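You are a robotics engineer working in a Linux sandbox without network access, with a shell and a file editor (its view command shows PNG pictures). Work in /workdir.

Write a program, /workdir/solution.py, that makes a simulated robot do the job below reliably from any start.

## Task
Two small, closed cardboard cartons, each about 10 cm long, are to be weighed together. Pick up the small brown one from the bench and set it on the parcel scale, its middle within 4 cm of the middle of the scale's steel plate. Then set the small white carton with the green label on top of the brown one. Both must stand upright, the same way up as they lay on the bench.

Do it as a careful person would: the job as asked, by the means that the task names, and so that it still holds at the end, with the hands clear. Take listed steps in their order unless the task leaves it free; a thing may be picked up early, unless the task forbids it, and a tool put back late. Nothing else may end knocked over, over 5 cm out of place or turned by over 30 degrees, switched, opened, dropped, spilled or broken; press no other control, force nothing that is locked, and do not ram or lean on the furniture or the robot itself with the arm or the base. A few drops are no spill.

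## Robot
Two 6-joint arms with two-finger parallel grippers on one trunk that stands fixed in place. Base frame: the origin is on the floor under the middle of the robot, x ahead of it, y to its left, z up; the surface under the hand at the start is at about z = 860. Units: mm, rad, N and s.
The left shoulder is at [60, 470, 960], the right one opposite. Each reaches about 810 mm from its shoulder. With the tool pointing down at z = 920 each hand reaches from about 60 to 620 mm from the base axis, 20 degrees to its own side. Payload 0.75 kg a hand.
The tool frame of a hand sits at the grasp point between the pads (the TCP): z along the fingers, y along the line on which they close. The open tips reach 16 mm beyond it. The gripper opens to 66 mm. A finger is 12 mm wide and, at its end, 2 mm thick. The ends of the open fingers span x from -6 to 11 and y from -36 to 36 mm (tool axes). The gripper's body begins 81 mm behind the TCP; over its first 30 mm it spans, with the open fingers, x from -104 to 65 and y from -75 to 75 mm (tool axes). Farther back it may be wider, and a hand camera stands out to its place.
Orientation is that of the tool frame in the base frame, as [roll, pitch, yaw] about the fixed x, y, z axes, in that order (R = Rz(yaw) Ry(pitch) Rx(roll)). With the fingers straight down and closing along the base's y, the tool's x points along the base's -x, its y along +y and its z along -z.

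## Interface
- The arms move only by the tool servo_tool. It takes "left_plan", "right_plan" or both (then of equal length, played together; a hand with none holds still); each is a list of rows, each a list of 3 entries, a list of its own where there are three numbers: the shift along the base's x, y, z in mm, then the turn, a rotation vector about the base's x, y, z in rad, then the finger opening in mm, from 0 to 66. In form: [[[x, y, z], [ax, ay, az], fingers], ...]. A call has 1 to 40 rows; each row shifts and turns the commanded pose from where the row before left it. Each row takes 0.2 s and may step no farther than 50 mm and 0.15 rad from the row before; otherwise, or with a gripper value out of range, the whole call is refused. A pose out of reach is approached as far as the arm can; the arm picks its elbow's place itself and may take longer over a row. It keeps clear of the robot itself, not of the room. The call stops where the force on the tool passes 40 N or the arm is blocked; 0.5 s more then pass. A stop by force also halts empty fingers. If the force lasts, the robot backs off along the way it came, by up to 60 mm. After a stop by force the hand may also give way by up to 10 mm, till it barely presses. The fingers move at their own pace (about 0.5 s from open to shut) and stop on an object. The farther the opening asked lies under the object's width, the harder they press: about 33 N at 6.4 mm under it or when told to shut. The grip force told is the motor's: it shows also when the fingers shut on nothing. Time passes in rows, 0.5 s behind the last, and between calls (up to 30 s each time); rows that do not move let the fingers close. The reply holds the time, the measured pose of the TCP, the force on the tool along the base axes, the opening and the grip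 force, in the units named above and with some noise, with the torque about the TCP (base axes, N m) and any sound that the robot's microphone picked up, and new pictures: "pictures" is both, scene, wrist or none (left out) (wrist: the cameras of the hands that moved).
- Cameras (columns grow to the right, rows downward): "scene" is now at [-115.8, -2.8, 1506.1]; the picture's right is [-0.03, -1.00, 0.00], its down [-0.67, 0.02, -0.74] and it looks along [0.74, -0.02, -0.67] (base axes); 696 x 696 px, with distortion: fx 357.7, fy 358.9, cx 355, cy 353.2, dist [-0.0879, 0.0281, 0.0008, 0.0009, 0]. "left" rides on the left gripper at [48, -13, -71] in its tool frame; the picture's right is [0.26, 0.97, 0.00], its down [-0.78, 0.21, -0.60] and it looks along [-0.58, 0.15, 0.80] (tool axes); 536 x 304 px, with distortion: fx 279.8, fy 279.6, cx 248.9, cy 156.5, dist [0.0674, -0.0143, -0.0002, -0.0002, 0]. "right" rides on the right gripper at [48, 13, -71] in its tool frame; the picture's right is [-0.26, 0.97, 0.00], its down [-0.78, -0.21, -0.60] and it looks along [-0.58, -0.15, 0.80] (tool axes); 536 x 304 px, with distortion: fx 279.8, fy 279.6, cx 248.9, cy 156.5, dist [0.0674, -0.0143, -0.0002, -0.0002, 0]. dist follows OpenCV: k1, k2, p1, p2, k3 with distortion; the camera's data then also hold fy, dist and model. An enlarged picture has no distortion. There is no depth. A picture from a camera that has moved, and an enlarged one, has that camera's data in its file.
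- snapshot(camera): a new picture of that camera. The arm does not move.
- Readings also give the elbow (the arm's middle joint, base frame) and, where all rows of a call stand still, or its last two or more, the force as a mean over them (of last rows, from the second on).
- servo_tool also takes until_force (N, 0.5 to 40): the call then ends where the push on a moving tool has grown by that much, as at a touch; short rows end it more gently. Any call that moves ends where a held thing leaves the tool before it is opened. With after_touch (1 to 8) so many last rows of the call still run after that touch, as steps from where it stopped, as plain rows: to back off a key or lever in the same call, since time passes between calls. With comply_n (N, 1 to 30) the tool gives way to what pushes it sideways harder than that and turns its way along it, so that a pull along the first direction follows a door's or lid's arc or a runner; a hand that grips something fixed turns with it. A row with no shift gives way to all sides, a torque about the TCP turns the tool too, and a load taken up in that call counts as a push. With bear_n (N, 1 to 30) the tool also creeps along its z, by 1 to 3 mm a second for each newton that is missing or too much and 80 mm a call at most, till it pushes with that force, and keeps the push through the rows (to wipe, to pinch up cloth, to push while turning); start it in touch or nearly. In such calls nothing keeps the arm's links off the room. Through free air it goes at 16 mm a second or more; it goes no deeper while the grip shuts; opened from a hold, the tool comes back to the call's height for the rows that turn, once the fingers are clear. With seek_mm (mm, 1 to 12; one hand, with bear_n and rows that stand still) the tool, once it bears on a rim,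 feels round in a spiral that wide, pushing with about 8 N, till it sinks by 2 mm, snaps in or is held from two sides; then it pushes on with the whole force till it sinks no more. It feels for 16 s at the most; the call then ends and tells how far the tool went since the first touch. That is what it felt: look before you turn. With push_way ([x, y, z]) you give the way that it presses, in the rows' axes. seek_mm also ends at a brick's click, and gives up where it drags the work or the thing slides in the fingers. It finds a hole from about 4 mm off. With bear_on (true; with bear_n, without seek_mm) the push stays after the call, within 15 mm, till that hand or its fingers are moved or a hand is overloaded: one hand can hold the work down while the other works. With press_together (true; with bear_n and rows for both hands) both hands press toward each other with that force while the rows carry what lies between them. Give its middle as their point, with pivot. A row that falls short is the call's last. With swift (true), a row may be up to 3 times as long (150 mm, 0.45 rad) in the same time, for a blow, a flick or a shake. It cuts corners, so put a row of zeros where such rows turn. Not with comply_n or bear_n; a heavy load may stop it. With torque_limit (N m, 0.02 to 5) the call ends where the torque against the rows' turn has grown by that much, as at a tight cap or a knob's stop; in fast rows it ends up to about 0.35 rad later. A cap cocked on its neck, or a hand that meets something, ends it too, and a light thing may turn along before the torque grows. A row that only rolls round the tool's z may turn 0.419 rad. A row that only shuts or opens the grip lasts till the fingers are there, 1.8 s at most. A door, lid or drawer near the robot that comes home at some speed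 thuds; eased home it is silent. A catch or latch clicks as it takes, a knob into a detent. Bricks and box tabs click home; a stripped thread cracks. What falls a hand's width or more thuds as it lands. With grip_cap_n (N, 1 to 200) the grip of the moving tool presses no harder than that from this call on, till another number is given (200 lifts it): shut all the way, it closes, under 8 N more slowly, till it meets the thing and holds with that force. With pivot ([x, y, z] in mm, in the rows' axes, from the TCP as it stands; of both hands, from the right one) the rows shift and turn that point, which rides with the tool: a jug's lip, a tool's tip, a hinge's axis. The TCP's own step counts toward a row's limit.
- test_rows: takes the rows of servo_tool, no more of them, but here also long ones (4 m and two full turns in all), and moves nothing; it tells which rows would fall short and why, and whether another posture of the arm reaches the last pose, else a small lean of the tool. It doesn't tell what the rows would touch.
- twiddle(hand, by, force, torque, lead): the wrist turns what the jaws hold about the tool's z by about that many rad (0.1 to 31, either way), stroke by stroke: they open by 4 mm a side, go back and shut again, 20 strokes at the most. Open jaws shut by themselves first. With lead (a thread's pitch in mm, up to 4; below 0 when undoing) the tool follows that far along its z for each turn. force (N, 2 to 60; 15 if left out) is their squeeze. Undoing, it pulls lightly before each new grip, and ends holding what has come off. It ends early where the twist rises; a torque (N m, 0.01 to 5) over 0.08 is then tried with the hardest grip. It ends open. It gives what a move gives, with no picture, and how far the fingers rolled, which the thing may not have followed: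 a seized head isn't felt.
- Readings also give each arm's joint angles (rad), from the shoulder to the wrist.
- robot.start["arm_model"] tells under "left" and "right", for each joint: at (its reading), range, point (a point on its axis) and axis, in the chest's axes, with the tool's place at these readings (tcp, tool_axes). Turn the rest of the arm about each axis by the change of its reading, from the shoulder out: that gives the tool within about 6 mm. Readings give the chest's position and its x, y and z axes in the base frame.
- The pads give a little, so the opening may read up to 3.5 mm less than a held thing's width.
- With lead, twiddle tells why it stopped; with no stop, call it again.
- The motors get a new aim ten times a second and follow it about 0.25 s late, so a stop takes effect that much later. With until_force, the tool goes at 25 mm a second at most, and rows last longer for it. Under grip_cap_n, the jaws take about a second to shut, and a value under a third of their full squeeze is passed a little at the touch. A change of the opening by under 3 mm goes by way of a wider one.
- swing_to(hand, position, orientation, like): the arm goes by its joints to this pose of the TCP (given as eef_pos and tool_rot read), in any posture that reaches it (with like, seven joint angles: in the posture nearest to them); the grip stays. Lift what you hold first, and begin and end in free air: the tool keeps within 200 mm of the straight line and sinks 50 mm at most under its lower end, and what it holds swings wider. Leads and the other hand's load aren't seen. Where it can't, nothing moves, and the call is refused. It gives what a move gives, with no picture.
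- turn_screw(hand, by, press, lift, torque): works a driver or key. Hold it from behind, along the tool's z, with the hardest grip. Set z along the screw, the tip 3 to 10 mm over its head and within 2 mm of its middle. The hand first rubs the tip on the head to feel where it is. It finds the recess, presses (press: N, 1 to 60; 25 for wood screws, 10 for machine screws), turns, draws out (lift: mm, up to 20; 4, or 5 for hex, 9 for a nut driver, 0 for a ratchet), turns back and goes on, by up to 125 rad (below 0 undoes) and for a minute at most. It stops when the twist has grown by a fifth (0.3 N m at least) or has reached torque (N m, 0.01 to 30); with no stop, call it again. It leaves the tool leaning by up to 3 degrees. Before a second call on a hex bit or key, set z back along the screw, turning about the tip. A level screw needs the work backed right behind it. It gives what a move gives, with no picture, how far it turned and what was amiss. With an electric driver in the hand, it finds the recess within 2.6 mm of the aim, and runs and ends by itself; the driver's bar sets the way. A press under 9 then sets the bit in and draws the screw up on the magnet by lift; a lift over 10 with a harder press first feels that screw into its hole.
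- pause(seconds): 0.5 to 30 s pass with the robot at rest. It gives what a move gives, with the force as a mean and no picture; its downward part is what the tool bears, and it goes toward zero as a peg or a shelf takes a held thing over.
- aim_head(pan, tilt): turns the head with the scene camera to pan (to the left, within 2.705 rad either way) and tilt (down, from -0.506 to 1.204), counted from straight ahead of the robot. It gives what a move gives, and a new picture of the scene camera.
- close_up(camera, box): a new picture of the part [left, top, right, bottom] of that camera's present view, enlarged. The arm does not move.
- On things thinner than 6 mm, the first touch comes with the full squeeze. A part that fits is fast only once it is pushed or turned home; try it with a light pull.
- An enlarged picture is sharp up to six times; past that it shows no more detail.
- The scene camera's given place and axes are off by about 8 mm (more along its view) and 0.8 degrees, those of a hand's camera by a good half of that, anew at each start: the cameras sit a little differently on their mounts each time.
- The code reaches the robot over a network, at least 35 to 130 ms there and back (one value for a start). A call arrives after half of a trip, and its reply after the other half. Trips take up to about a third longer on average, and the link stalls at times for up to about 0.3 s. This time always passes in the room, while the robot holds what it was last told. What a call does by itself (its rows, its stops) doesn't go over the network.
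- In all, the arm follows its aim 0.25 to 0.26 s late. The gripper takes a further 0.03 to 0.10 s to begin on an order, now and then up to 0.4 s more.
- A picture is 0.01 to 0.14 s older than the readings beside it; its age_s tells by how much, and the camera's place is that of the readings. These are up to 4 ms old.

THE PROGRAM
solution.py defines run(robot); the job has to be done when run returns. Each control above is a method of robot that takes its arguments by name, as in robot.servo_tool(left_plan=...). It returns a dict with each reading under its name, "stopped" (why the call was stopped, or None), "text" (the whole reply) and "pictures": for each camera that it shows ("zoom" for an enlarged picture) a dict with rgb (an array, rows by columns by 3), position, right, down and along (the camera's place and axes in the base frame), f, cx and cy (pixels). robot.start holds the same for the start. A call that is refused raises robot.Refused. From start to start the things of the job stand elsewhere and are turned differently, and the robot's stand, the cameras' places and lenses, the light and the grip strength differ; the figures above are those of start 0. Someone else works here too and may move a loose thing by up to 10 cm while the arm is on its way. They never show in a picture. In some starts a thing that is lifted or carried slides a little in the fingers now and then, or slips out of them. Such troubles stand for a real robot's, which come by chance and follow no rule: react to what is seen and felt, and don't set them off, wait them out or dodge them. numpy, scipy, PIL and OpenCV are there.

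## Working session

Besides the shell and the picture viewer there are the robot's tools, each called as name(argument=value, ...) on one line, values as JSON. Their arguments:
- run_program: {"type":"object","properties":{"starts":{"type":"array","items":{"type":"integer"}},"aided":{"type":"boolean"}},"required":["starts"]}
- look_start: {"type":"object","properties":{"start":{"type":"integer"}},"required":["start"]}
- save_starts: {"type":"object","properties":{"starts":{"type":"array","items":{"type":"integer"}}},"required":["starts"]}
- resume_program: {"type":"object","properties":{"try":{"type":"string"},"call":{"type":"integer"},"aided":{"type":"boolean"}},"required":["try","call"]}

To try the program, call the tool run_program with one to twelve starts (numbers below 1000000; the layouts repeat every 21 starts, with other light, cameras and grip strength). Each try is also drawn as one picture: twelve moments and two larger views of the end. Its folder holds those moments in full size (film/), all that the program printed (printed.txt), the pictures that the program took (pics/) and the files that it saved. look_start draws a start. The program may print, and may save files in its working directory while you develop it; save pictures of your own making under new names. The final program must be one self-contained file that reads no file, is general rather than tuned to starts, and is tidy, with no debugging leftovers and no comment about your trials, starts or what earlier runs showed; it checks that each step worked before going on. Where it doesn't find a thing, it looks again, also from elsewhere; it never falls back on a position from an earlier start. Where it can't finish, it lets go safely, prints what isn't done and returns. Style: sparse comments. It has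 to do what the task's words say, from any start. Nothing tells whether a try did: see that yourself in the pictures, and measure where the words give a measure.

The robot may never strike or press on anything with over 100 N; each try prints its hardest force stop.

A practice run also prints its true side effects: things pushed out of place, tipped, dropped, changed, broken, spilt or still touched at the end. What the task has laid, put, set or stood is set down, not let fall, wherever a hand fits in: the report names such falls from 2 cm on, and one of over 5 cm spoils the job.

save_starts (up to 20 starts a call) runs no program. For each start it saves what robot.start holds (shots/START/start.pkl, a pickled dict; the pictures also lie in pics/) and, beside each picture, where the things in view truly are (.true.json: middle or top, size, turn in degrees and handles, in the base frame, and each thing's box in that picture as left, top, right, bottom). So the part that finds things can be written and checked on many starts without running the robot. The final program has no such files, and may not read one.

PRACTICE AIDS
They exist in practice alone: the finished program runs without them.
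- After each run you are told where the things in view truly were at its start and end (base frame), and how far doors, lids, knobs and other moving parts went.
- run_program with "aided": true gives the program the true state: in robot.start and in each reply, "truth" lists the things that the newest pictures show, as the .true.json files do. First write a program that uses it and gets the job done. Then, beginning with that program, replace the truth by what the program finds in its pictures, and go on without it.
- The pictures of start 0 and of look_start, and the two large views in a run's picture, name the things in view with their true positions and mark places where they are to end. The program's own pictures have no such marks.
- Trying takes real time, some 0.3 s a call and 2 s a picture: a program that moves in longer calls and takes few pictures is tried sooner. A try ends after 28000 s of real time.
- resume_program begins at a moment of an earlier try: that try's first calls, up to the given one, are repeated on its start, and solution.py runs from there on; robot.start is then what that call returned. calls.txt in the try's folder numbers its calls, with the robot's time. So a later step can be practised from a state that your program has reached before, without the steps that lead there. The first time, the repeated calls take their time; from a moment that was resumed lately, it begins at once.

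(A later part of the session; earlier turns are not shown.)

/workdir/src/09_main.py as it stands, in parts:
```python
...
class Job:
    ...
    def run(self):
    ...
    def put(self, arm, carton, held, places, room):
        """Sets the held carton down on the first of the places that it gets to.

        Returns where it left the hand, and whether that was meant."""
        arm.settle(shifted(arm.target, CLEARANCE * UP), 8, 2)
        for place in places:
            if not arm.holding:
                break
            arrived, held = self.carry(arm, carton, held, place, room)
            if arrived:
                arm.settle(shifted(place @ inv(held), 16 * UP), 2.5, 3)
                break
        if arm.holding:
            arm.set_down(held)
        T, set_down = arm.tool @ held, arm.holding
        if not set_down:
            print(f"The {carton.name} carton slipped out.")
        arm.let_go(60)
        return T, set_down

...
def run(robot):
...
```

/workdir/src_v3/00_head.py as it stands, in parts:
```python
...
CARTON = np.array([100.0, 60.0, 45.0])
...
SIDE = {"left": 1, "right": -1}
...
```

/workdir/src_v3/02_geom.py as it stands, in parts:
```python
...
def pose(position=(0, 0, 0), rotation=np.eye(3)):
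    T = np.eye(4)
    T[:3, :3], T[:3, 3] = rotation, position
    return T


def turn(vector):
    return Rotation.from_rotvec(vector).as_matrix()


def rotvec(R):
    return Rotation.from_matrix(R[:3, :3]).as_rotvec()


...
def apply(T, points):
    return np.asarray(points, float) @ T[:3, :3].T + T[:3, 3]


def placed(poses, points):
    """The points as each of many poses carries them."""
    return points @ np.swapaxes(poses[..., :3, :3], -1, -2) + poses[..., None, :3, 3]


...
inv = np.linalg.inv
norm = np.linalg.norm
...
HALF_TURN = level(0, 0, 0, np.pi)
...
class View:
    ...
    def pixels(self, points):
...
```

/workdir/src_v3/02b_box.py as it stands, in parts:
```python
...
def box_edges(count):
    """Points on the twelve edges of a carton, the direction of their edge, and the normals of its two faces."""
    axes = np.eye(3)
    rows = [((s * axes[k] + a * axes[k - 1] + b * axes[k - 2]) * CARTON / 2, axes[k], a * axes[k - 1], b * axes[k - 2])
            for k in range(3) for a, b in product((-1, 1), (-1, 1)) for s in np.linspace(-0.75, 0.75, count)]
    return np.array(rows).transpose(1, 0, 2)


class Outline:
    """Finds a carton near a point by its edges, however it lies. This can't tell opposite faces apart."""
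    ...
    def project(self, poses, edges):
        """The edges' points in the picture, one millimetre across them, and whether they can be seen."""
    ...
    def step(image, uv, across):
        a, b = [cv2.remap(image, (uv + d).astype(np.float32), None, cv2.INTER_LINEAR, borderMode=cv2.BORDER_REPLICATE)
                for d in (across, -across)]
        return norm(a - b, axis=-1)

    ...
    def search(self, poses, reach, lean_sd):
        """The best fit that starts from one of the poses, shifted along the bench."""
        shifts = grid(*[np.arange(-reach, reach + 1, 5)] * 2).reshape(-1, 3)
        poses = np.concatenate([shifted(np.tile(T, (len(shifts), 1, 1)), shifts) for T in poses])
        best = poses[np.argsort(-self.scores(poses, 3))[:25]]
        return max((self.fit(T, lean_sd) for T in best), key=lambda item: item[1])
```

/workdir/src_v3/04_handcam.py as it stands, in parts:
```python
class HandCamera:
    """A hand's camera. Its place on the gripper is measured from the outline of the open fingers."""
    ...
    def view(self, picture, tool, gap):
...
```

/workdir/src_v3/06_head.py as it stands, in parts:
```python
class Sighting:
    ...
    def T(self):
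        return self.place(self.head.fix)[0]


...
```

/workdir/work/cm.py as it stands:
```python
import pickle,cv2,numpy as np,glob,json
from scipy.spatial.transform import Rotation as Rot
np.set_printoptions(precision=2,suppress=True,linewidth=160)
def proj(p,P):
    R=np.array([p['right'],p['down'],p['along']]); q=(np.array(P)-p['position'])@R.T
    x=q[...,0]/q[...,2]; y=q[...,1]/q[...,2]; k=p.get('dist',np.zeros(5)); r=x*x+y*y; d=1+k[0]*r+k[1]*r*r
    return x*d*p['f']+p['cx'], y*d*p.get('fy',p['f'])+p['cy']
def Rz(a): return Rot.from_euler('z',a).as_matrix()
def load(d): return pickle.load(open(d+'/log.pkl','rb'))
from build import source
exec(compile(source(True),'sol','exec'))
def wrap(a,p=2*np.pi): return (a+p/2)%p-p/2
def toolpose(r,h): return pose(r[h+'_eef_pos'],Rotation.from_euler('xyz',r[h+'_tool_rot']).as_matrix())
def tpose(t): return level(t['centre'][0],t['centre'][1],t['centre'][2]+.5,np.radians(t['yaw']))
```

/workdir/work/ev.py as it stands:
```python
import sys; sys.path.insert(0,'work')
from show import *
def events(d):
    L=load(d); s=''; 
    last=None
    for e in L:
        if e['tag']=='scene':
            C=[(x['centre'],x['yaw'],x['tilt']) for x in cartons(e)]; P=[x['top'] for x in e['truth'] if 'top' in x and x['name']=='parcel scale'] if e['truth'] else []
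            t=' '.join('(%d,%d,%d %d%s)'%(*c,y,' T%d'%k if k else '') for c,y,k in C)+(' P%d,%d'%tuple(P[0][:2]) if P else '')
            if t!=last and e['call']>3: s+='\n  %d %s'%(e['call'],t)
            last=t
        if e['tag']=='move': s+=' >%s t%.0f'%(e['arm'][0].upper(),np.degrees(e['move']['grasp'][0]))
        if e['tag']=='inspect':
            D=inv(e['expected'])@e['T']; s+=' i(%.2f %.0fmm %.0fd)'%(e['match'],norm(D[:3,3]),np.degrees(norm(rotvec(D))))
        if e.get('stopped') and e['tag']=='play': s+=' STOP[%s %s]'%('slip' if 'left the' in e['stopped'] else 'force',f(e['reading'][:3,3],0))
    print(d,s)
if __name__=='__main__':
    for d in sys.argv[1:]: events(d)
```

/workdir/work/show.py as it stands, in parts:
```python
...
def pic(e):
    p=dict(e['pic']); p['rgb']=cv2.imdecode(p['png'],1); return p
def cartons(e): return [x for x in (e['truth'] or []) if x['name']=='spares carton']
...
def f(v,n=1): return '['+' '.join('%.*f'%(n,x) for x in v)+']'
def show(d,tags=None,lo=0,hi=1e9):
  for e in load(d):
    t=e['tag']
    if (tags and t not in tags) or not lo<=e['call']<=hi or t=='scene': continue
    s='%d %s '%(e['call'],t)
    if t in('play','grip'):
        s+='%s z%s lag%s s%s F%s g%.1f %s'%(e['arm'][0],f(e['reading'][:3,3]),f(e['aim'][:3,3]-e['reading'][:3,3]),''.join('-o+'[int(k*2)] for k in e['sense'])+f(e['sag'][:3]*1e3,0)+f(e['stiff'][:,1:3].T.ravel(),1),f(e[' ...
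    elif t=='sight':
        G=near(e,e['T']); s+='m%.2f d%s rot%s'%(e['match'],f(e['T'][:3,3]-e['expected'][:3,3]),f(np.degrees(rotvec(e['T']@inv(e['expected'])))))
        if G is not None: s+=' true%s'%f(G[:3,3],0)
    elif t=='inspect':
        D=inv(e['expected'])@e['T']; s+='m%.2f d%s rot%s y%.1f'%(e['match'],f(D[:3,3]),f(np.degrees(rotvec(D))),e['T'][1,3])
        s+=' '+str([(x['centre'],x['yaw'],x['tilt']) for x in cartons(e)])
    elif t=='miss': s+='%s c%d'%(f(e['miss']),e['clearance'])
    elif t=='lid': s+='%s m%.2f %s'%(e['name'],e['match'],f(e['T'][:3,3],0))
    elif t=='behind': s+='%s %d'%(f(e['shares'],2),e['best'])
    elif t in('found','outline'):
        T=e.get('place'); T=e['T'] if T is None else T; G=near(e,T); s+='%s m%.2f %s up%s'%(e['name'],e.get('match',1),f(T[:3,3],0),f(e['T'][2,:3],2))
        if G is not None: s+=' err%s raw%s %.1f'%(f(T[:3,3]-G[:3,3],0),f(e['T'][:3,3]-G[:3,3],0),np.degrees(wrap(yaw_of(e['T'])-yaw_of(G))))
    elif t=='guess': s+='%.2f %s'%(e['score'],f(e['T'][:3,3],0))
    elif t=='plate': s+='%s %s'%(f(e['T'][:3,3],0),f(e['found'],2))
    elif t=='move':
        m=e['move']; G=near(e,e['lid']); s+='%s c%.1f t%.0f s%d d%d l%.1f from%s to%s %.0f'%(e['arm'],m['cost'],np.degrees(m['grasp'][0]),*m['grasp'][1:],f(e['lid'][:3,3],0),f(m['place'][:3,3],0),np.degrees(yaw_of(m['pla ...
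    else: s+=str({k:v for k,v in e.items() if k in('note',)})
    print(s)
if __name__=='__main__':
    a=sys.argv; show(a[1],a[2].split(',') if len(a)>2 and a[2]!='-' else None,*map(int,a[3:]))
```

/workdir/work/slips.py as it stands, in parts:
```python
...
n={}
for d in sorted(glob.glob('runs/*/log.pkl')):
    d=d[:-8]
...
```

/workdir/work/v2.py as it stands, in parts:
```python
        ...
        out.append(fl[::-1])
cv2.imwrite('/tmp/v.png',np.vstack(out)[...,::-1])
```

```bash
cd /workdir; python work/ev.py runs/017_start{2,1,17}; python work/show.py runs/017_start2 move,found,plate,behind,outline,inspect | cut -c1-190
```

```text
runs/017_start2  >L t20
  20 (354,144,882 -10) (700,173,882 -168) P543,-92 >L t0 i(0.98 0mm 0d) i(0.98 0mm 0d) i(0.98 0mm 1d) i(0.98 0mm 0d)
  64 (293,125,882 -90) (700,173,882 -168) P543,-92 >R t35 i(0.70 0mm 0d) i(0.70 0mm 0d) i(0.93 6mm 1d) i(0.93 0mm 0d)
  107 (553,-88,938 -165) (700,173,882 -168) >L t50 i(0.70 0mm 0d) i(0.70 0mm 0d) i(0.70 0mm 0d) i(0.70 0mm 0d) STOP[slip [399 125 982]]
  142 (553,-88,938 -165) (463,93,910 -87 T90) >L t20
  213 (553,-88,938 -165) (481,185,882 64) >L t0 i(0.90 0mm 1d) i(0.91 0mm 0d)
  250 (553,-88,938 -165) (325,154,882 61) >R t35 i(0.90 3mm 1d) i(0.70 0mm 0d) i(0.70 0mm 0d) i(0.70 0mm 0d)
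  289 (561,-114,938 180) (566,-86,983 16) P543,-92
runs/017_start1  >L t10
  13 (385,100,882 -38) (681,149,882 12) P630,-175 >L t5 i(0.98 0mm 0d) i(0.98 0mm 1d)
  56 (378,52,882 -76) (681,149,882 12) P630,-175 >R t40 i(0.70 0mm 0d) i(0.70 0mm 0d) i(0.70 0mm 0d) i(0.70 0mm 0d)
  97 (647,-188,938 -164) (681,149,882 12) P630,-175 >L t50 i(0.70 0mm 0d) i(0.70 0mm 0d) i(0.70 0mm 0d) i(0.70 0mm 0d)
  140 (647,-188,938 -164) (395,64,882 14) P630,-175 >R t40 i(0.70 0mm 0d) i(0.70 0mm 0d) i(0.70 0mm 0d) i(0.70 0mm 0d)
  183 (648,-188,938 -163) (659,-194,983 19) P630,-175
runs/017_start17  >L t5 i(0.98 1mm 0d) i(0.98 0mm 0d) STOP[slip [420 107 967]]
  37 (432,137,905 -45 T30) (497,82,882 65) P504,-169 >L t-5 i(0.98 2mm 1d) i(0.98 4mm 1d) i(0.98 6mm 3d) i(0.99 0mm 0d)
  108 (324,57,882 -115) (500,83,882 62) P504,-169 >R t20 i(0.95 3mm 2d) i(0.97 5mm 1d) i(0.98 0mm 0d) i(0.99 0mm 0d)
  151 (514,-163,938 162) (500,83,882 62) >R t40 i(0.92 2mm 1d) STOP[force [516 44 986]] i(0.91 0mm 0d) i(0.70 0mm 0d) i(0.70 0mm 0d)
  195 (514,-162,938 162) (520,-158,983 -16)
5 plate [547 -88 902] [1.00 1.00 0.83 1.00]
7 behind [0.96 0.33 0.36 0.27] 0
7 found brown m1.00 [426 118 882] up[-0.01 0.00 1.00] err[5 6 0] raw[-13 3 20] 0.8
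9 behind [0.83 0.44 0.37 0.46] 0
9 found white m1.00 [709 177 882] up[0.01 0.01 1.00] err[9 4 0] raw[-21 -2 22] 0.2
9 move left c7.5 t20 s-10 d18 l0.0 from[414 99 882] to[290 120 882] -90
21 plate [552 -101 913] [1.00 1.00 0.67 0.46]
24 behind [0.92 0.47 0.39 0.26] 0
24 found brown m1.00 [349 136 883] up[-0.02 -0.02 1.00] err[-5 -8 0] raw[-16 -11 14] 1.4
25 behind [0.84 0.37 0.42 0.46] 0
25 found white m1.00 [695 167 882] up[0.02 0.03 1.00] err[-5 -6 0] raw[-24 -10 14] 0.3
25 move left c6.4 t0 s0 d18 l0.0 from[348 135 883] to[290 120 882] -90
41 inspect m0.98 d[-0.2 -0.1 -0.0] rot[0.1 -0.2 -0.0] y-0.1 [([354.0, 144.0, 882.0], -10.0, 0), ([700.0, 173.0, 882.0], -168.0, 0)]
44 inspect m0.98 d[-0.1 -0.2 0.2] rot[-0.4 0.0 -0.0] y-0.3 [([333.0, 137.0, 912.0], -38.0, 1), ([700.0, 173.0, 882.0], -168.0, 0)]
46 inspect m0.98 d[0.0 -0.1 0.1] rot[-0.5 0.0 -0.1] y-0.5 [([310.0, 131.0, 913.0], -67.0, 1), ([700.0, 173.0, 882.0], -168.0, 0)]
48 inspect m0.98 d[-0.1 -0.1 0.1] rot[-0.2 0.1 0.0] y-0.6 [([290.0, 127.0, 914.0], -91.0, 1), ([700.0, 173.0, 882.0], -168.0, 0)]
65 plate [555 -100 912] [1.00 1.00 0.58 0.38]
66 behind [0.69 0.51 0.51 0.23] 0
66 found brown m1.00 [292 117 882] up[0.02 0.02 1.00] err[-1 -8 0] raw[-2 -8 1] 0.6
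67 behind [0.83 0.49 0.37 0.38] 0
67 found white m1.00 [698 169 882] up[0.02 0.02 1.00] err[-2 -4 0] raw[-21 -8 14] 0.3
67 move right c2.1 t35 s0 d18 l0.0 from[292 118 882] to[550 -97 938] -165
83 inspect m0.70 d[-0.0 0.0 -0.0] rot[0.0 -0.0 -0.0] y0.0 [([294.0, 126.0, 883.0], -90.0, 0), ([700.0, 173.0, 882.0], -168.0, 0)]
86 inspect m0.70 d[-0.0 0.0 -0.0] rot[0.0 -0.0 -0.0] y0.0 [([371.0, 95.0, 959.0], -109.0, 1), ([700.0, 173.0, 882.0], -168.0, 0)]
88 inspect m0.93 d[-0.3 -0.3 -5.8] rot[0.2 0.4 -0.7] y0.3 [([467.0, 21.0, 959.0], -135.0, 2), ([700.0, 173.0, 882.0], -168.0, 0)]
90 inspect m0.93 d[-0.2 0.1 -0.1] rot[0.1 -0.0 -0.1] y0.2 [([551.0, -90.0, 970.0], -166.0, 1), ([700.0, 173.0, 882.0], -168.0, 0)]
108 plate [556 -99 912] [1.00 1.00 0.67 0.46]
109 behind [0.69 0.49 0.33 0.24] 0
109 found brown m1.00 [562 -93 938] up[-0.00 0.03 1.00] err[9 -5 0] raw[2 -4 6] 0.9
110 behind [0.83 0.49 0.38 0.34] 0
110 found white m1.00 [698 169 882] up[0.02 0.02 1.00] err[-2 -4 0] raw[-20 -7 14] 0.2
110 move left c17.5 t50 s-20 d18 l0.0 from[697 167 883] to[320 150 882] 60
126 inspect m0.70 d[0.0 0.0 0.0] rot[-0.0 0.0 0.0] y0.0 [([553.0, -88.0, 938.0], -165.0, 0), ([701.0, 173.0, 883.0], -168.0, 0)]
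129 inspect m0.70 d[0.0 0.0 0.0] rot[-0.0 0.0 0.0] y0.0 [([553.0, -88.0, 938.0], -165.0, 0), ([651.0, 131.0, 911.0], 152.0, 88)]
131 inspect m0.70 d[0.0 0.0 0.0] rot[-0.0 0.0 0.0] y0.0 [([553.0, -88.0, 938.0], -165.0, 0), ([593.0, 95.0, 914.0], 139.0, 80)]
133 inspect m0.70 d[0.0 0.0 0.0] rot[-0.0 0.0 0.0] y0.0 [([553.0, -88.0, 938.0], -165.0, 0), ([500.0, 96.0, 919.0], 117.0, 80)]
143 plate [553 -102 908] [1.00 1.00 0.62 0.67]
168 outline white m0.83 [476 86 895] up[1.00 0.02 -0.01] err[13 -7 -15] raw[13 -7 -15] -109.8
169 found white m1.00 [462 84 910] up[1.00 -0.02 0.01] err[-1 -9 -0] raw[13 -7 -15] -109.8
170 behind [0.67 0.42 0.32 0.17] 0
170 found brown m1.00 [556 -96 938] up[0.00 0.03 1.00] err[3 -8 0] raw[-1 -7 3] 0.4
170 move left c1.1 t20 s0 d18 l0.0 from[462 84 910] to[470 150 908] 60
214 plate [554 -102 908] [1.00 1.00 0.71 0.71]
215 behind [0.80 0.42 0.37 0.36] 0
215 found white m1.00 [479 176 882] up[-0.03 -0.02 1.00] err[-2 -9 0] raw[-7 -10 5] -0.8
216 behind [0.67 0.46 0.28 0.23] 0
216 found brown m1.00 [557 -96 938] up[0.00 0.03 1.00] err[4 -8 0] raw[1 -7 3] 0.4
216 move left c7.1 t0 s0 d18 l0.0 from[478 176 882] to[320 150 882] 60
232 inspect m0.90 d[-0.3 0.3 0.1] rot[-0.5 0.4 0.0] y0.3 [([553.0, -88.0, 938.0], -165.0, 0), ([481.0, 185.0, 882.0], 64.0, 0)]
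235 inspect m0.91 d[-0.0 -0.0 -0.0] rot[-0.1 -0.1 -0.1] y0.3 [([553.0, -88.0, 938.0], -165.0, 0), ([320.0, 161.0, 916.0], 61.0, 1)]
251 plate [555 -102 908] [1.00 1.00 0.71 0.83]
252 behind [0.87 0.41 0.38 0.39] 0
252 found white m1.00 [323 146 882] up[-0.04 -0.03 1.00] err[-2 -8 0] raw[-7 -10 8] -0.4
253 behind [0.67 0.37 0.27 0.21] 0
253 found brown m1.00 [557 -95 938] up[0.00 0.03 1.00] err[4 -7 0] raw[2 -7 2] 0.4
253 move right c3.0 t35 s-10 d18 l0.0 from[323 146 882] to[557 -95 984] 15
269 inspect m0.90 d[3.1 -0.2 -0.6] rot[-0.1 -0.8 -0.2] y-0.2 [([553.0, -88.0, 938.0], -165.0, 0), ([324.0, 156.0, 883.0], 61.0, 0)]
272 inspect m0.70 d[-0.0 0.0 -0.0] rot[-0.0 -0.0 0.0] y-0.2 [([553.0, -88.0, 938.0], -165.0, 0), ([407.0, 93.0, 942.0], 48.0, 30)]
274 inspect m0.70 d[-0.0 0.0 -0.0] rot[-0.0 -0.0 0.0] y-0.2 [([553.0, -88.0, 938.0], -165.0, 0), ([494.0, 9.0, 960.0], 31.0, 26)]
276 inspect m0.70 d[-0.0 0.0 -0.0] rot[-0.0 -0.0 0.0] y-0.2 [([559.0, -115.0, 939.0], -179.0, 1), ([560.0, -84.0, 997.0], 16.0, 18)]
291 plate [558 -102 908] [1.00 1.00 0.79 0.38]
292 behind [0.77 0.30 0.42 0.29] 0
292 found white m1.00 [570 -93 984] up[-0.02 -0.03 1.00] err[4 -7 0] raw[-13 -5 13] -0.9
```

View /workdir/runs/017_start2/film.png

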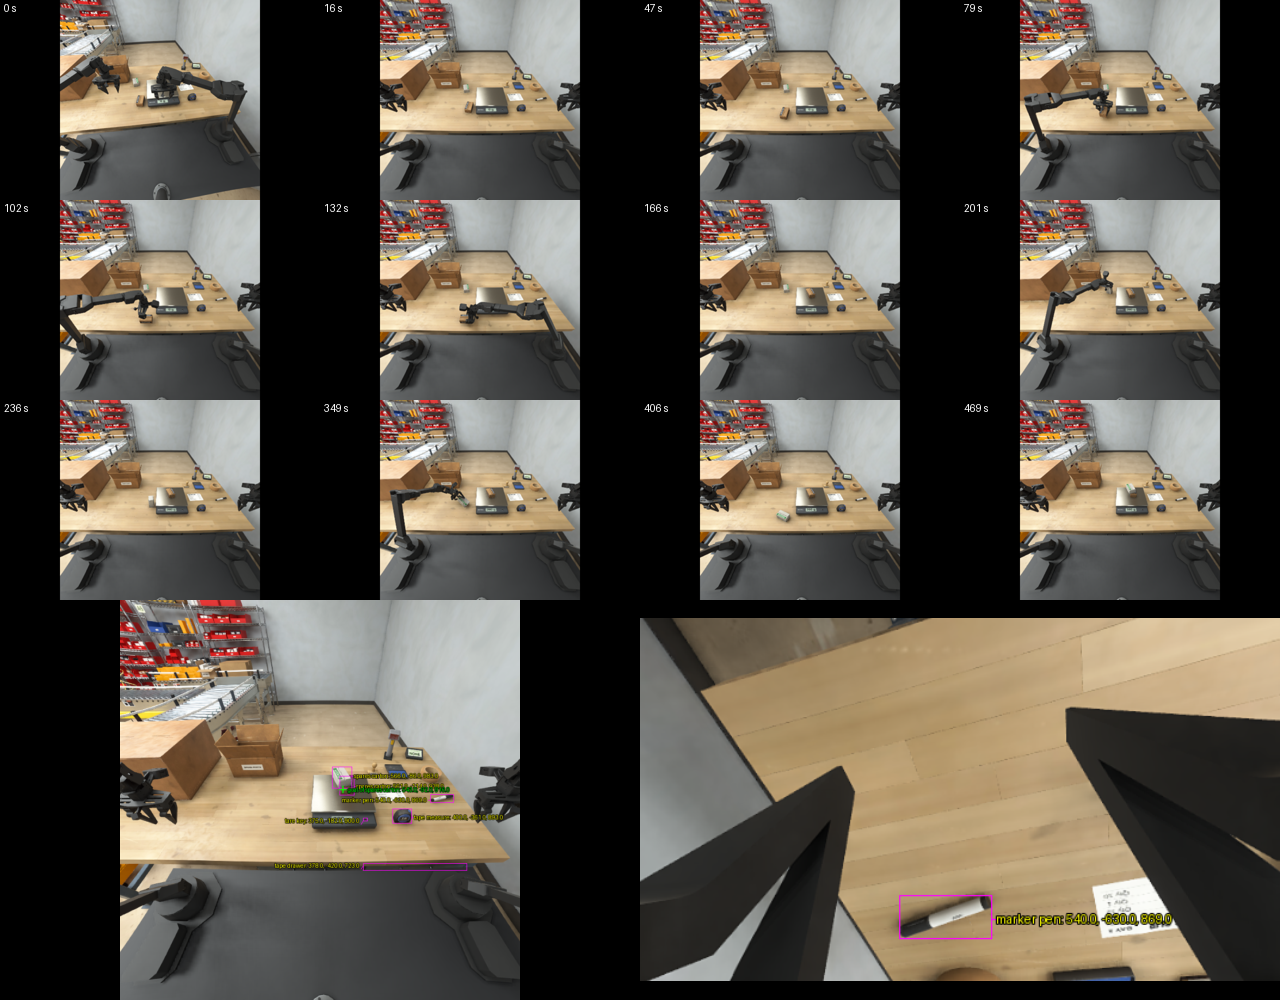

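```bash
cd /workdir && cat > work/piv.py <<'EOF'
import sys; sys.path.insert(0,'work')
from show import *
rows=[]
for d in sorted(glob.glob('runs/*/log.pkl')):
    d=d[:-8]
    if d<(sys.argv[1] if len(sys.argv)>1 else 'runs/010'): continue
    L=load(d); cur=None; lastT=None
    for i,e in enumerate(L):
        if e['tag']=='move':
            cur=dict(d=d[5:],call=e['call'],arm=e['arm'][0],g=e['move']['grasp'],tilts=[],dz=[],slip='',purpose=e['move'].get('purpose',''),off=None,gap=None,F=None); rows.append(cur)
        if cur is None: continue
        if e['tag']=='inspect' and cartons(e):
            C=cartons(e); k=int(np.argmin([norm(np.array(c['centre'])-e['reading'][:3,3]) for c in C])); c=C[k]
            cur['tilts'].append(c['tilt']); cur['name']='bw'[k] if len(C)==2 else '?'
            p=inv(e['reading'])@np.r_[c['centre'],1]
            if cur['off'] is None:
                R=e['skew']@e['reading'][:3,:3]; h=R[:,0]*[1,1,0]; h/=norm(h)
                H=e['T'] if d>='runs/013' else e['T']@pose((0,0,-23.5))
                cur['off']=(R@H[:3,3])@h; cur['dep']=(R@H[:3,3])[2]; cur['gap']=e['gap']
                import re; cur['F']=float(re.search(e['arm']+r'_finger_force: (\S+)',e['text']).group(1))
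        if e.get('stopped') and 'left the' in e['stopped']: cur['slip']='SLIP'
rows=[r for r in rows if r['tilts'] and 'roll' not in r['purpose']]
for r in sorted(rows,key=lambda r:(r['name'],r['off'])):
    print(r['name'],'off %5.1f dep %5.1f'%(r['off'],r['dep']),r['arm'],'t%3.0f'%np.degrees(r['g'][0]),'F%.0f'%r['F'],r['tilts'],r['slip'],r['d'].replace('_start','/'))
EOF
python work/piv.py runs/011 | awk '{print}' | cut -c1-90
```

```text
b off -19.0 dep  -7.8 r t 25 F33 [0]  015/10
b off -14.0 dep  -6.1 l t 20 F34 [0, 1]  012/9
b off -13.8 dep  -7.1 r t 40 F27 [0, 1, 1, 1]  016/11
b off -12.2 dep  -4.3 r t 35 F33 [0, 2, 4, 5]  012/8
b off -11.2 dep -11.0 r t 35 F32 [0, 1, 2, 2]  014/10
b off -10.1 dep  -3.9 r t 25 F32 [0, 1, 1, 0]  013/10
b off  -8.5 dep  -4.6 r t 35 F33 [0, 1, 2, 1]  011/2
b off  -7.7 dep -10.6 l t 15 F33 [0, 6, 4, 1, 1]  017/5
b off  -6.7 dep  -3.0 r t 40 F33 [0] SLIP 017/3
b off  -6.6 dep  -3.9 l t 50 F33 [0, 1, 1, 2, 2]  013/8
b off  -6.6 dep  -5.9 r t 45 F29 [0, 1, 2, 2]  017/20
b off  -6.2 dep  -2.9 r t 40 F33 [0, 2, 3, 4]  016/16
b off  -6.2 dep  -6.4 r t 20 F33 [0, 4, 4, 3, 1, 2]  017/5
b off  -5.5 dep -10.6 r t 40 F32 [0, 14, 26, 38, 51, 63, 78]  014/0
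b off  -4.2 dep  -4.7 l t -5 F24 [30, 21, 11, 8]  017/17
b off  -3.5 dep  -3.5 r t 30 F33 [0, 1, 1, 1]  017/19
b off  -1.9 dep  -3.2 l t  0 F33 [0, 13, 26, 40, 53, 61]  014/7
b off  -1.5 dep  -4.0 r t 35 F34 [0, 1, 2, 2]  011/6
b off  -1.3 dep  -2.9 l t  0 F34 [0, 23, 48, 70]  015/7
b off  -1.3 dep  -4.4 l t  5 F33 [0, 1, 1]  012/7
b off  -1.3 dep  -3.9 l t  0 F33 [0, 1, 1, 1]  017/2
b off  -1.0 dep  -5.3 l t  0 F23 [0, 1, 2, 1, 3]  011/17
b off  -0.9 dep  -5.0 l t 20 F33 [0, 0]  017/3
b off  -0.9 dep  -3.5 l t  0 F26 [0, 26, 53, 70]  014/4
b off  -0.8 dep  -5.3 l t  0 F33 [0, 1, 1]  011/2
b off  -0.6 dep  -3.6 l t  0 F31 [0, 1, 2]  016/13
b off  -0.6 dep  -5.5 l t  0 F33 [0, 1, 1, 1, 1]  011/5
b off  -0.6 dep  -3.8 l t  0 F27 [0, 1, 1, 1]  016/11
b off  -0.6 dep  -3.0 l t  0 F26 [0, 0, 0]  012/4
b off  -0.6 dep  -2.6 l t  0 F33 [0, 1]  016/15
b off  -0.5 dep  -4.5 l t  0 F33 [0, 21, 44, 70]  015/10
b off  -0.5 dep  -6.8 l t  0 F33 [0] SLIP 011/2
b off  -0.3 dep  -3.5 l t  0 F32 [0, 1, 1, 2]  013/10
b off  -0.2 dep  -3.5 l t  0 F27 [0, 1, 1, 1]  015/4
b off  -0.0 dep  -4.7 r t 30 F33 [0, 1, 2, 2]  017/3
b off  -0.0 dep  -2.2 l t  0 F33 [0, 0]  017/6
b off   0.0 dep  -3.1 l t  0 F34 [0, 0, 2] SLIP 017/19
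b off   0.0 dep  -5.9 r t 20 F27 [0, 1, 2, 1, 3, 3]  012/4
b off   0.0 dep  -4.8 l t  0 F25 [0, 0, 1]  016/18
b off   0.1 dep  -5.6 l t  0 F32 [0, 14, 29, 43, 58, 69]  014/10
b off   0.2 dep  -3.8 l t  0 F27 [0]  014/4
b off   0.2 dep  -6.2 r t -5 F24 [0, 0, 1, 2, 1, 1, 1, 1]  015/12
b off   0.2 dep  -5.4 r t 35 F33 [0, 2, 3, 1]  017/6
b off   0.3 dep  -7.9 r t 25 F30 [0, 1, 2]  016/13
b off   0.3 dep  -1.7 r t 15 F33 [0, 1, 2, 3, 3]  012/7
b off   0.3 dep  -3.6 l t  0 F34 [0, 1] SLIP 012/9
b off   0.4 dep  -4.7 r t 35 F32 [0, 1, 2, 1]  017/2
b off   0.5 dep  -6.6 r t 20 F33 [0, 1, 1, 0, 2, 2]  011/5
b off   0.5 dep  -4.8 l t  0 F33 [0]  015/7
b off   0.6 dep  -3.7 l t  5 F24 [0, 2]  017/1
b off   0.6 dep  -7.3 r t 40 F24 [0, 1, 2, 4]  017/1
b off   0.7 dep  -3.9 l t  0 F33 [0, 2]  017/9
b off   0.7 dep  -3.9 l t  0 F32 [0, 25, 50, 59]  015/10
b off   0.8 dep  -6.5 r t 40 F33 [0]  014/0
b off   0.9 dep  -5.3 r t 35 F33 [0] SLIP 012/9
b off   0.9 dep  -4.9 r t 35 F33 [0] SLIP 012/9
b off   1.0 dep  -4.2 l t  0 F32 [0, 0, 1]  015/10
b off   1.0 dep  -4.1 l t  0 F32 [0, 1]  011/6
b off   1.1 dep  -4.7 l t  0 F24 [0]  015/12
b off   1.1 dep  -4.9 r t 35 F33 [0, 0, 2, 3]  017/9
b off   1.4 dep  -3.7 r t 40 F33 [0] SLIP 017/3
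b off   1.4 dep  -2.0 l t  5 F24 [0, 1, 0]  011/1
b off   1.7 dep  -3.8 r t 40 F24 [0, 1, 3, 4]  011/1
b off   1.8 dep  -4.9 r t  0 F27 [34, 23, 2]  015/4
b off   2.5 dep  -1.9 r t 30 F33 [0, 0, 1, 1]  016/15
b off   2.6 dep  -1.5 r t 20 F24 [0, 1, 1, 1]  017/17
b off   2.7 dep  -1.1 r t 25 F33 [0] SLIP 016/14
b off   2.8 dep -12.3 r t 30 F32 [0, 15, 39, 60]  014/10
b off   3.3 dep   3.3 r t 20 F24 [0, 2, 4, 4]  011/17
b off   5.2 dep  -3.2 r t 30 F32 [0, 0, 0, 1]  016/14
b off   6.5 dep  -6.1 r t 30 F26 [0, 0, 2]  016/18
b off   7.4 dep  -3.7 l t  5 F24 [0, 0] SLIP 017/17
b off   7.5 dep  -4.6 r t-25 F33 [0] SLIP 017/5
w off -18.1 dep  -6.0 l t 50 F32 [0, 88, 80, 80] SLIP 017/2
w off -17.7 dep  -8.7 l t 50 F24 [0, 1, 1, 2]  017/1
w off -14.1 dep  -6.6 l t 45 F33 [0, 6, 6, 5]  017/3
w off -13.0 dep  -5.8 r t 35 F33 [0, 30, 26, 18]  017/2
w off -12.5 dep  -2.8 l t 55 F32 [0, 2, 6, 6]  011/5
w off -10.6 dep  -4.1 l t 55 F33 [0, 4, 3, 2, 2, 2, 4]  011/2
w off -10.4 dep  -6.5 r t 35 F30 [0, 1, 1, 2]  016/13
w off -10.3 dep  -4.7 l t 55 F24 [0, 2, 3, 3]  011/1
w off  -9.5 dep -11.6 r t 40 F23 [0, 1, 1, 2]  017/17
w off  -8.0 dep  -2.6 r t 45 F27 [0, 1, 1, 1]  016/11
w off  -7.8 dep  -2.9 l t 50 F32 [0, 1, 1, 1]  013/8
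w off  -6.9 dep  -2.7 l t 55 F32 [0, 1, 1, 1, 1]  016/16
w off  -6.6 dep  -5.0 l t 25 F33 [0, 1, 2, 2, 3]  017/9
w off  -6.3 dep  -4.2 r t 35 F33 [0, 4, 3, 1]  017/6
w off  -6.0 dep  -2.7 r t 35 F32 [0, 1, 0, 1]  017/9
w off  -2.2 dep  -1.5 r t 30 F32 [0, 0, 1, 2]  017/3
w off  -2.0 dep  -8.9 l t 35 F23 [0, 1, 2, 3, 3]  011/17
w off  -1.6 dep  -5.6 r t 30 F33 [0, 0, 1, 2]  016/15
w off  -1.4 dep  -5.1 r t 30 F32 [1, 1, 1, 1]  016/14
w off  -1.2 dep  -3.5 l t 10 F32 [0, 1, 2, 2]  014/10
w off  -1.1 dep  -6.6 l t 45 F33 [0, 0, 2, 3]  011/6
w off  -1.1 dep  -6.4 r t 20 F27 [0, 1, 1, 1]  012/4
w off  -1.0 dep  -7.4 r t 40 F29 [0, 1, 1, 2]  017/20
w off  -0.9 dep  -4.0 l t 25 F32 [0, 0, 1, 1]  016/15
w off  -0.9 dep  -7.6 r t 35 F33 [0, 1, 1, 2, 2]  011/6
w off  -0.8 dep  -5.5 r t 20 F32 [0, 1, 1, 1]  012/7
w off  -0.8 dep  -5.9 l t 25 F28 [0, 0, 1, 1]  016/11
w off  -0.8 dep  -5.6 l t 10 F31 [0, 1, 2, 2]  013/10
w off  -0.2 dep  -1.1 r t 30 F33 [0, 2]  017/19
w off  -0.2 dep  -4.8 l t  5 F33 [0, 1, 3]  012/7
w off  -0.1 dep  -5.7 l t 15 F33 [0, 1, 2]  017/19
w off  -0.1 dep  -4.9 r t 30 F33 [0, 1] SLIP 017/19
w off   0.0 dep  -0.7 r t 25 F24 [0, 0, 1, 2]  011/17
w off   0.1 dep  -4.8 l t  0 F27 [0, 1]  012/4
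w off   0.3 dep -19.3 l t-30 F32 [0, 3, 4, 6, 7, 8, 8, 7, 6, 6]  013/8
w off   0.4 dep  -1.6 l t 20 F30 [0, 1, 1, 1, 2]  017/20
w off   0.4 dep  -4.7 l t  0 F32 [0, 2]  016/16
w off   0.6 dep  -2.0 r t-10 F33 [1, 3]  016/16
w off   0.7 dep  -1.9 r t 40 F24 [0, 1, 3, 3]  011/1
w off   0.8 dep  -3.0 l t  0 F33 [0, 1]  017/2
w off   0.9 dep  -2.6 l t 15 F33 [0, 2, 1, 2]  016/14
w off   1.4 dep  -4.6 l t 45 F33 [0, 3, 6, 6]  017/6
w off   1.5 dep  -6.0 l t  0 F27 [0]  015/4
w off   1.5 dep  -7.8 r t 40 F24 [0, 1, 2, 2]  017/1
w off   1.6 dep  -5.4 l t 45 F26 [0, 2, 1, 2]  016/18
w off   1.9 dep  -5.9 r t 35 F30 [0] SLIP 016/13
w off   2.1 dep  -3.5 r t 40 F32 [0, 3, 5, 3]  011/2
w off   2.4 dep  -6.2 l t 30 F30 [0, 1, 0, 3, 4]  016/13
w off   3.0 dep  -4.4 l t 20 F33 [0, 1, 2, 2, 2]  017/5
w off   3.7 dep  -3.3 r t 20 F33 [0, 1, 0, 1, 2, 2]  017/5
w off   9.1 dep  -4.1 r t 35 F32 [0, 0, 0, 0]  013/10
w off   9.8 dep  -5.2 r t 40 F32 [0]  014/10
```

```bash
cd /workdir && cat > work/v4.py <<'EOF'
import sys; sys.path.insert(0,'work')
from show import *
def hview(e):
    c=HandCamera(SIDE[e['arm']]); c.error=e['cam']; c.quality=1
    return c.view(pic(e),np.eye(4),e['gap'])
def draw(im,v,T,col):
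    P,D,*N=box_edges(2); eye=(inv(T)@v.T)[:3,3]
    for p,dd,a,b in zip(P[::2],D[::2],N[0][::2],N[1][::2]):
        if max((eye-p)@a,(eye-p)@b)>0:
            h=abs(dd)@CARTON/2; c=p-dd*(p@dd); pts=apply(T,c+np.outer(np.linspace(-h,h,40),dd))
            ok=apply(inv(v.T),pts)[:,2]>8
            if ok.sum()>1: cv2.polylines(im,[v.pixels(pts[ok]).round().astype(np.int32)],False,col,1)
if __name__=='__main__':
    out=[]
    for a in sys.argv[1:]:
        d,cs=a.split(':'); L=load('runs/'+d.replace('/','_start'))
        for e in L:
            if e['tag']=='inspect' and e['call'] in map(int,cs.split(',')):
                v=hview(e); im=v.rgb.astype(np.uint8).copy(); draw(im,v,e['T'],(255,0,0))
                cv2.putText(im,'%s %d'%(d,e['call']),(5,298),0,.5,(255,255,0)); out.append(cv2.resize(im,(402,228),interpolation=cv2.INTER_AREA))
    while len(out)%3: out.append(out[0]*0)
    cv2.imwrite('/tmp/v.png',np.vstack([np.hstack(out[i:i+3]) for i in range(0,len(out),3)])[...,::-1])
EOF
python work/show.py runs/017_start1 inspect | cut -c1-20 | tr '\n' ' '; python work/v4.py 017/2:83,86,88,126,129,131,269,272,276
```

```text
35 inspect m0.98 d[- 38 inspect m0.98 d[- 75 inspect m0.70 d[- 78 inspect m0.70 d[- 80 inspect m0.70 d[- 82 inspect m0.70 d[- 116 inspect m0.70 d[ 119 inspect m0.70 d[ 121 inspect m0.70 d[ 123 inspect m0.70 d[ 160 inspect m0.70 d[ 163 inspect m0.70 d[ 165 inspect m0.70 d[ 167 inspect m0.70 d[ 
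```

View /tmp/v.png

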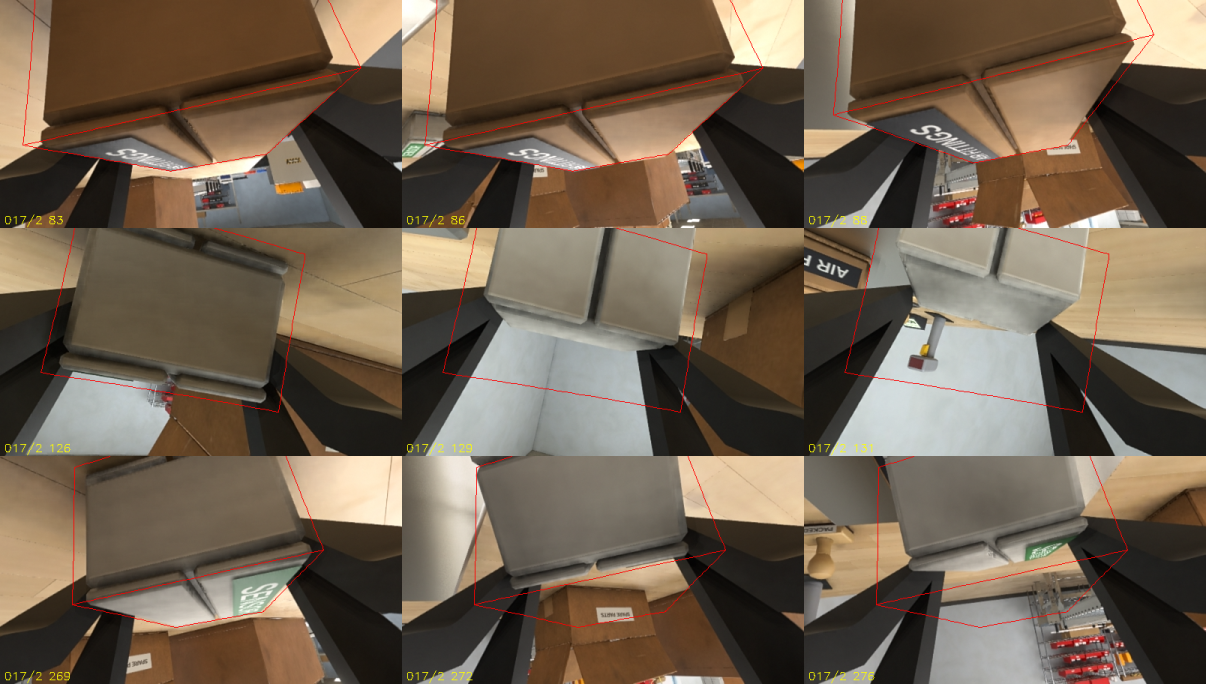

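```bash
cd /workdir && cat > work/held_data.py <<'EOF'
import sys; sys.path.insert(0,'work')
from show import *
out=[]
for d in sorted(glob.glob('runs/*/log.pkl')):
    d=d[:-8]
    if d<'runs/013': continue
    for e in load(d):
        if e['tag']=='move': mv=e['move']; k=0
        if e['tag']=='inspect':
            C=cartons(e); c=min(C,key=lambda c:norm(np.array(c['centre'])-e['reading'][:3,3])) if C else None
            out.append(dict({q:e[q] for q in('pic','arm','cam','gap','T','expected','match','call','reading','skew')},run=d[5:].replace('_start','/'),k=k,grasp=mv['grasp'],true=c)); k+=1
pickle.dump(out,open('work/held.pkl','wb')); print(len(out))
EOF
python work/held_data.py; cat > work/v5.py <<'EOF'
import sys; sys.path.insert(0,'work')
from v4 import *
D=pickle.load(open('work/held.pkl','rb'))
G=[e for e in D if e['match']>.93 and e['grasp'][0]>.3]
print(len(G))
# offsets of the real edge from each model edge, in mm outwards
P,R,A,B=box_edges(10)
acc={}
for e in G:
    v=hview(e); v.hidden[:]=0; T=e['T']
    if (inv(T)@v.T)[0,3]<0: T=T@HALF_TURN
    o=Outline(v,T[:3,3]); 
    z=apply(inv(v.T)@T,P)[:,2]
    uv,ac,seen=o.project(T[None],(P,R,A,B)); uv,ac,seen=uv[0],ac[0]/o.scale,seen[0]
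    outw=v.pixels(apply(T,P+(A+B)*.1))-uv; sg=np.sign((outw*ac).sum(1))
    s=np.arange(-7,4,.25); px=(v.f[0]/z)[:,None]*ac*sg[:,None]
    st=o.step(cv2.GaussianBlur(o.log,(0,0),1),uv[:,None]+s[:,None]*px[:,None],.5*px[:,None])
    for i in np.flatnonzero(seen): acc.setdefault(i//10,[]).append(np.tanh(st[i]/.3))
for k,a in sorted(acc.items()):
    m=np.mean(a,0); print(P[k*10:k*10+10].mean(0).round(),len(a),'peak %.1f'%s[m.argmax()],(m[::3]*10).round().astype(int))
EOF
python work/v5.py
```

```text
330
69
[ -0. -30.  22.] 690 peak -1.2 [4 4 3 3 3 4 5 8 7 4 3 3 3 3 3]
[-0. 30. 22.] 690 peak -1.2 [3 3 3 3 3 4 5 6 7 5 3 3 3 2 2]
[-50.  -0.  22.] 690 peak -0.2 [2 2 2 2 2 2 2 2 5 7 6 3 2 2 2]
[50. -0. 22.] 601 peak -1.0 [2 2 3 4 3 4 6 5 6 5 5 5 5 4 3]
[ 50. -30.  -0.] 204 peak -3.8 [1 1 1 2 4 4 3 3 1 1 1 1 1 1 1]
[50. 30. -0.] 178 peak -3.2 [1 1 1 2 4 6 4 2 1 1 1 1 1 1 1]
```

```bash
cd /workdir && cat > work/v6.py <<'EOF'
import sys,time; sys.path.insert(0,'work')
from v4 import *
D=pickle.load(open('work/held.pkl','rb'))
def edges(count):
    axes = np.eye(3)
    rows = [((s * axes[k] + a * axes[k - 1] + b * axes[k - 2]) * (CARTON / 2 - (2.4 if k == 2 else 0.7)), axes[k], a * axes[k - 1], b * axes[k - 2])
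            for k in range(3) for a, b in product((-1, 1), (-1, 1)) for s in np.linspace(-0.85, 0.85, count)]
    return np.array(rows).transpose(1, 0, 2)
E=edges(8)
def score(v,poses,w=6):
    points,runs,*normals=E
    log=cv2.GaussianBlur(np.log(v.rgb+25),(0,0),.5*w)
    uv=v.pixels(placed(poses,points)); run=v.pixels(placed(poses,points+runs))-uv
    ray=(inv(poses)@v.T)[...,None,:3,3]-points
    fa=np.array([(ray*n).sum(-1) for n in normals])>0.02*norm(ray,axis=-1)
    seen=(cv2.remap(np.ones_like(v.hidden),uv.astype(np.float32),None,cv2.INTER_NEAREST)>0)&fa.any(0)
    ac=run[...,::-1]*[-1,1]/(norm(run,axis=-1,keepdims=True)+1e-9)
    a=Outline.step(log,uv,w*ac); b=Outline.step(log,uv,w*ac[...,::-1]*[-1,1])
    wt=seen*np.minimum(norm(run,axis=-1)*(abs(runs)@CARTON)/8,40)
    return (np.tanh((a-b).clip(0)/0.15)*wt).sum(1)/(wt.sum(1)+300)
def moved(held,xs,zs,ps):
    down=-held[:3,2]; al=np.cross([0,1,0],down)
    return np.array([pose(x*al+z*down,turn([0,p,0]))@held for p in ps for x in xs for z in zs]),np.array([(x,z,np.degrees(p)) for p in ps for x in xs for z in zs])
def one(e):
    v=hview(e); held=e['expected']
    P,par=moved(held,np.arange(-9,10,3),np.arange(-4,25,2),np.radians(np.arange(-100,101,4)))
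    s=score(v,P); near=(abs(par)<=[3,2,4]).all(1)
    k=s.argmax()
    Dl=e['T']@inv(held)
    return s[near].max(),s[k],par[k],P[k],np.degrees(rotvec(Dl)[1]),(e['T']-held)[:3,3]@-held[:3,2]
if __name__=='__main__':
    from multiprocessing import Pool
    cv2.setNumThreads(1)
    G=[e for e in D if abs((e['expected'][:3,1])[1])>.9 and e['expected'][2,2]<-.3 and (e['match']<.88)]
    t=time.time()
    with Pool(2) as p: R=p.map(one,G)
    print(len(G),time.time()-t)
    pickle.dump((G,R),open('/tmp/r.pkl','wb'))
    for e,r in zip(G,R):
        print(e['run'],e['call'],'t%.0f'%np.degrees(e['grasp'][0]),'near %.2f best %.2f'%r[:2],f(r[2],0),'true',e['true']['tilt'] if e['true'] else '') if r[1]-r[0]>0.005 else 0
    print(np.percentile([r[0] for r in R],[0,5,25,50,100]))
EOF
python work/v6.py
```

```text
137 55.23929977416992
013/10 32 t0 near 0.64 best 0.67 [6 -2 0] true 2
013/10 154 t35 near 0.59 best 0.60 [6 0 0] true 0
013/10 159 t35 near 0.55 best 0.57 [-9 0 0] true 0
013/10 161 t35 near 0.50 best 0.53 [-9 0 0] true 0
013/8 125 t50 near 0.63 best 0.65 [0 8 4] true 1
014/0 50 t40 near 0.57 best 0.63 [6 18 20] true 26
014/0 56 t40 near 0.64 best 0.66 [-3 4 4] true 63
014/0 58 t40 near 0.69 best 0.70 [-3 4 4] true 78
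014/0 143 t40 near 0.66 best 0.67 [3 4 8] true 0
014/10 83 t30 near 0.39 best 0.46 [9 -2 -12] true 15
014/10 87 t30 near 0.51 best 0.52 [9 -2 0] true 60
014/10 117 t35 near 0.62 best 0.65 [9 18 28] true 0
014/10 124 t35 near 0.59 best 0.61 [9 18 28] true 2
014/10 204 t40 near 0.65 best 0.66 [-6 0 0] true 0
015/10 182 t0 near 0.61 best 0.62 [-6 2 0] true 0
015/10 240 t25 near 0.62 best 0.73 [3 -4 0] true 0
016/11 67 t40 near 0.61 best 0.66 [6 8 12] true 0
016/11 74 t40 near 0.61 best 0.67 [6 12 12] true 1
016/11 157 t45 near 0.64 best 0.68 [0 6 0] true 1
016/11 159 t45 near 0.65 best 0.72 [0 6 0] true 1
016/11 161 t45 near 0.68 best 0.69 [0 6 0] true 1
016/14 112 t15 near 0.52 best 0.57 [-3 4 -4] true 2
016/14 114 t15 near 0.22 best 0.51 [-9 24 -76] true 1
016/14 116 t15 near 0.18 best 0.43 [3 24 -24] true 2
016/16 25 t40 near 0.64 best 0.68 [3 10 8] true 0
016/16 28 t40 near 0.64 best 0.68 [3 8 8] true 2
016/16 30 t40 near 0.65 best 0.67 [3 8 8] true 3
016/16 32 t40 near 0.66 best 0.67 [3 6 4] true 4
016/16 107 t55 near 0.64 best 0.72 [0 4 0] true 0
016/16 110 t55 near 0.65 best 0.70 [0 4 0] true 1
016/16 112 t55 near 0.60 best 0.65 [3 12 12] true 1
016/16 114 t55 near 0.58 best 0.67 [6 16 64] true 1
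016/16 116 t55 near 0.63 best 0.66 [6 16 64] true 1
016/18 77 t30 near 0.52 best 0.58 [-6 0 -4] true 0
016/18 117 t45 near 0.61 best 0.70 [0 14 8] true 0
016/18 120 t45 near 0.54 best 0.66 [0 14 8] true 2
016/18 122 t45 near 0.55 best 0.67 [0 10 4] true 1
016/18 124 t45 near 0.51 best 0.59 [6 12 8] true 2
017/1 75 t40 near 0.60 best 0.65 [3 8 8] true 0
017/1 80 t40 near 0.61 best 0.64 [3 8 8] true 2
017/1 116 t50 near 0.62 best 0.68 [-6 24 88] true 0
017/1 119 t50 near 0.62 best 0.68 [-9 16 80] true 1
017/1 121 t50 near 0.63 best 0.66 [-6 16 80] true 1
017/1 123 t50 near 0.64 best 0.69 [-9 18 84] true 2
017/1 160 t40 near 0.61 best 0.63 [6 20 16] true 0
017/1 163 t40 near 0.60 best 0.61 [3 10 8] true 1
017/1 165 t40 near 0.55 best 0.63 [6 20 16] true 2
017/1 167 t40 near 0.60 best 0.61 [0 14 8] true 2
017/17 175 t40 near 0.61 best 0.62 [0 4 0] true 1
017/2 126 t50 near 0.62 best 0.66 [-3 4 8] true 0
017/2 129 t50 near 0.23 best 0.54 [-3 22 4] true 88
017/2 131 t50 near 0.16 best 0.38 [-3 24 4] true 80
017/2 133 t50 near 0.16 best 0.42 [-6 22 4] true 80
017/2 272 t35 near 0.44 best 0.64 [0 22 28] true 30
017/2 274 t35 near 0.38 best 0.62 [3 22 20] true 26
017/2 276 t35 near 0.33 best 0.63 [-3 22 16] true 18
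017/20 25 t45 near 0.64 best 0.70 [0 6 0] true 0
017/20 29 t45 near 0.63 best 0.70 [0 6 0] true 1
017/20 31 t45 near 0.66 best 0.71 [0 6 0] true 2
017/20 116 t40 near 0.62 best 0.65 [6 22 20] true 0
017/3 25 t40 near 0.59 best 0.62 [0 4 0] true 0
017/3 55 t40 near 0.60 best 0.68 [3 4 0] true 0
017/3 127 t30 near 0.23 best 0.43 [0 24 -4] true 1
017/3 129 t30 near 0.20 best 0.43 [-3 2 -72] true 2
017/3 131 t30 near 0.18 best 0.44 [-3 22 -16] true 2
017/3 163 t45 near 0.63 best 0.67 [0 24 88] true 0
017/3 166 t45 near 0.61 best 0.63 [0 20 88] true 6
017/3 168 t45 near 0.64 best 0.65 [0 20 88] true 6
017/3 170 t45 near 0.61 best 0.63 [0 20 88] true 5
017/3 208 t30 near 0.26 best 0.38 [-9 -2 -60] true 0
017/3 210 t30 near 0.20 best 0.42 [-9 2 -48] true 1
017/6 76 t35 near 0.36 best 0.62 [3 8 -4] true 2
017/6 118 t45 near 0.65 best 0.69 [0 6 0] true 0
017/6 121 t45 near 0.27 best 0.58 [3 16 4] true 3
017/6 123 t45 near 0.19 best 0.57 [6 -2 32] true 6
017/6 125 t45 near 0.24 best 0.59 [3 14 -4] true 6
017/6 157 t35 near 0.60 best 0.62 [6 20 20] true 0
017/6 160 t35 near 0.50 best 0.67 [0 4 0] true 4
017/6 162 t35 near 0.51 best 0.68 [0 4 0] true 3
017/6 164 t35 near 0.53 best 0.59 [3 16 16] true 1
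017/9 87 t35 near 0.57 best 0.61 [0 4 0] true 3
017/9 167 t35 near 0.65 best 0.67 [3 16 12] true 0
[0.16 0.22 0.56 0.62 0.74]
```

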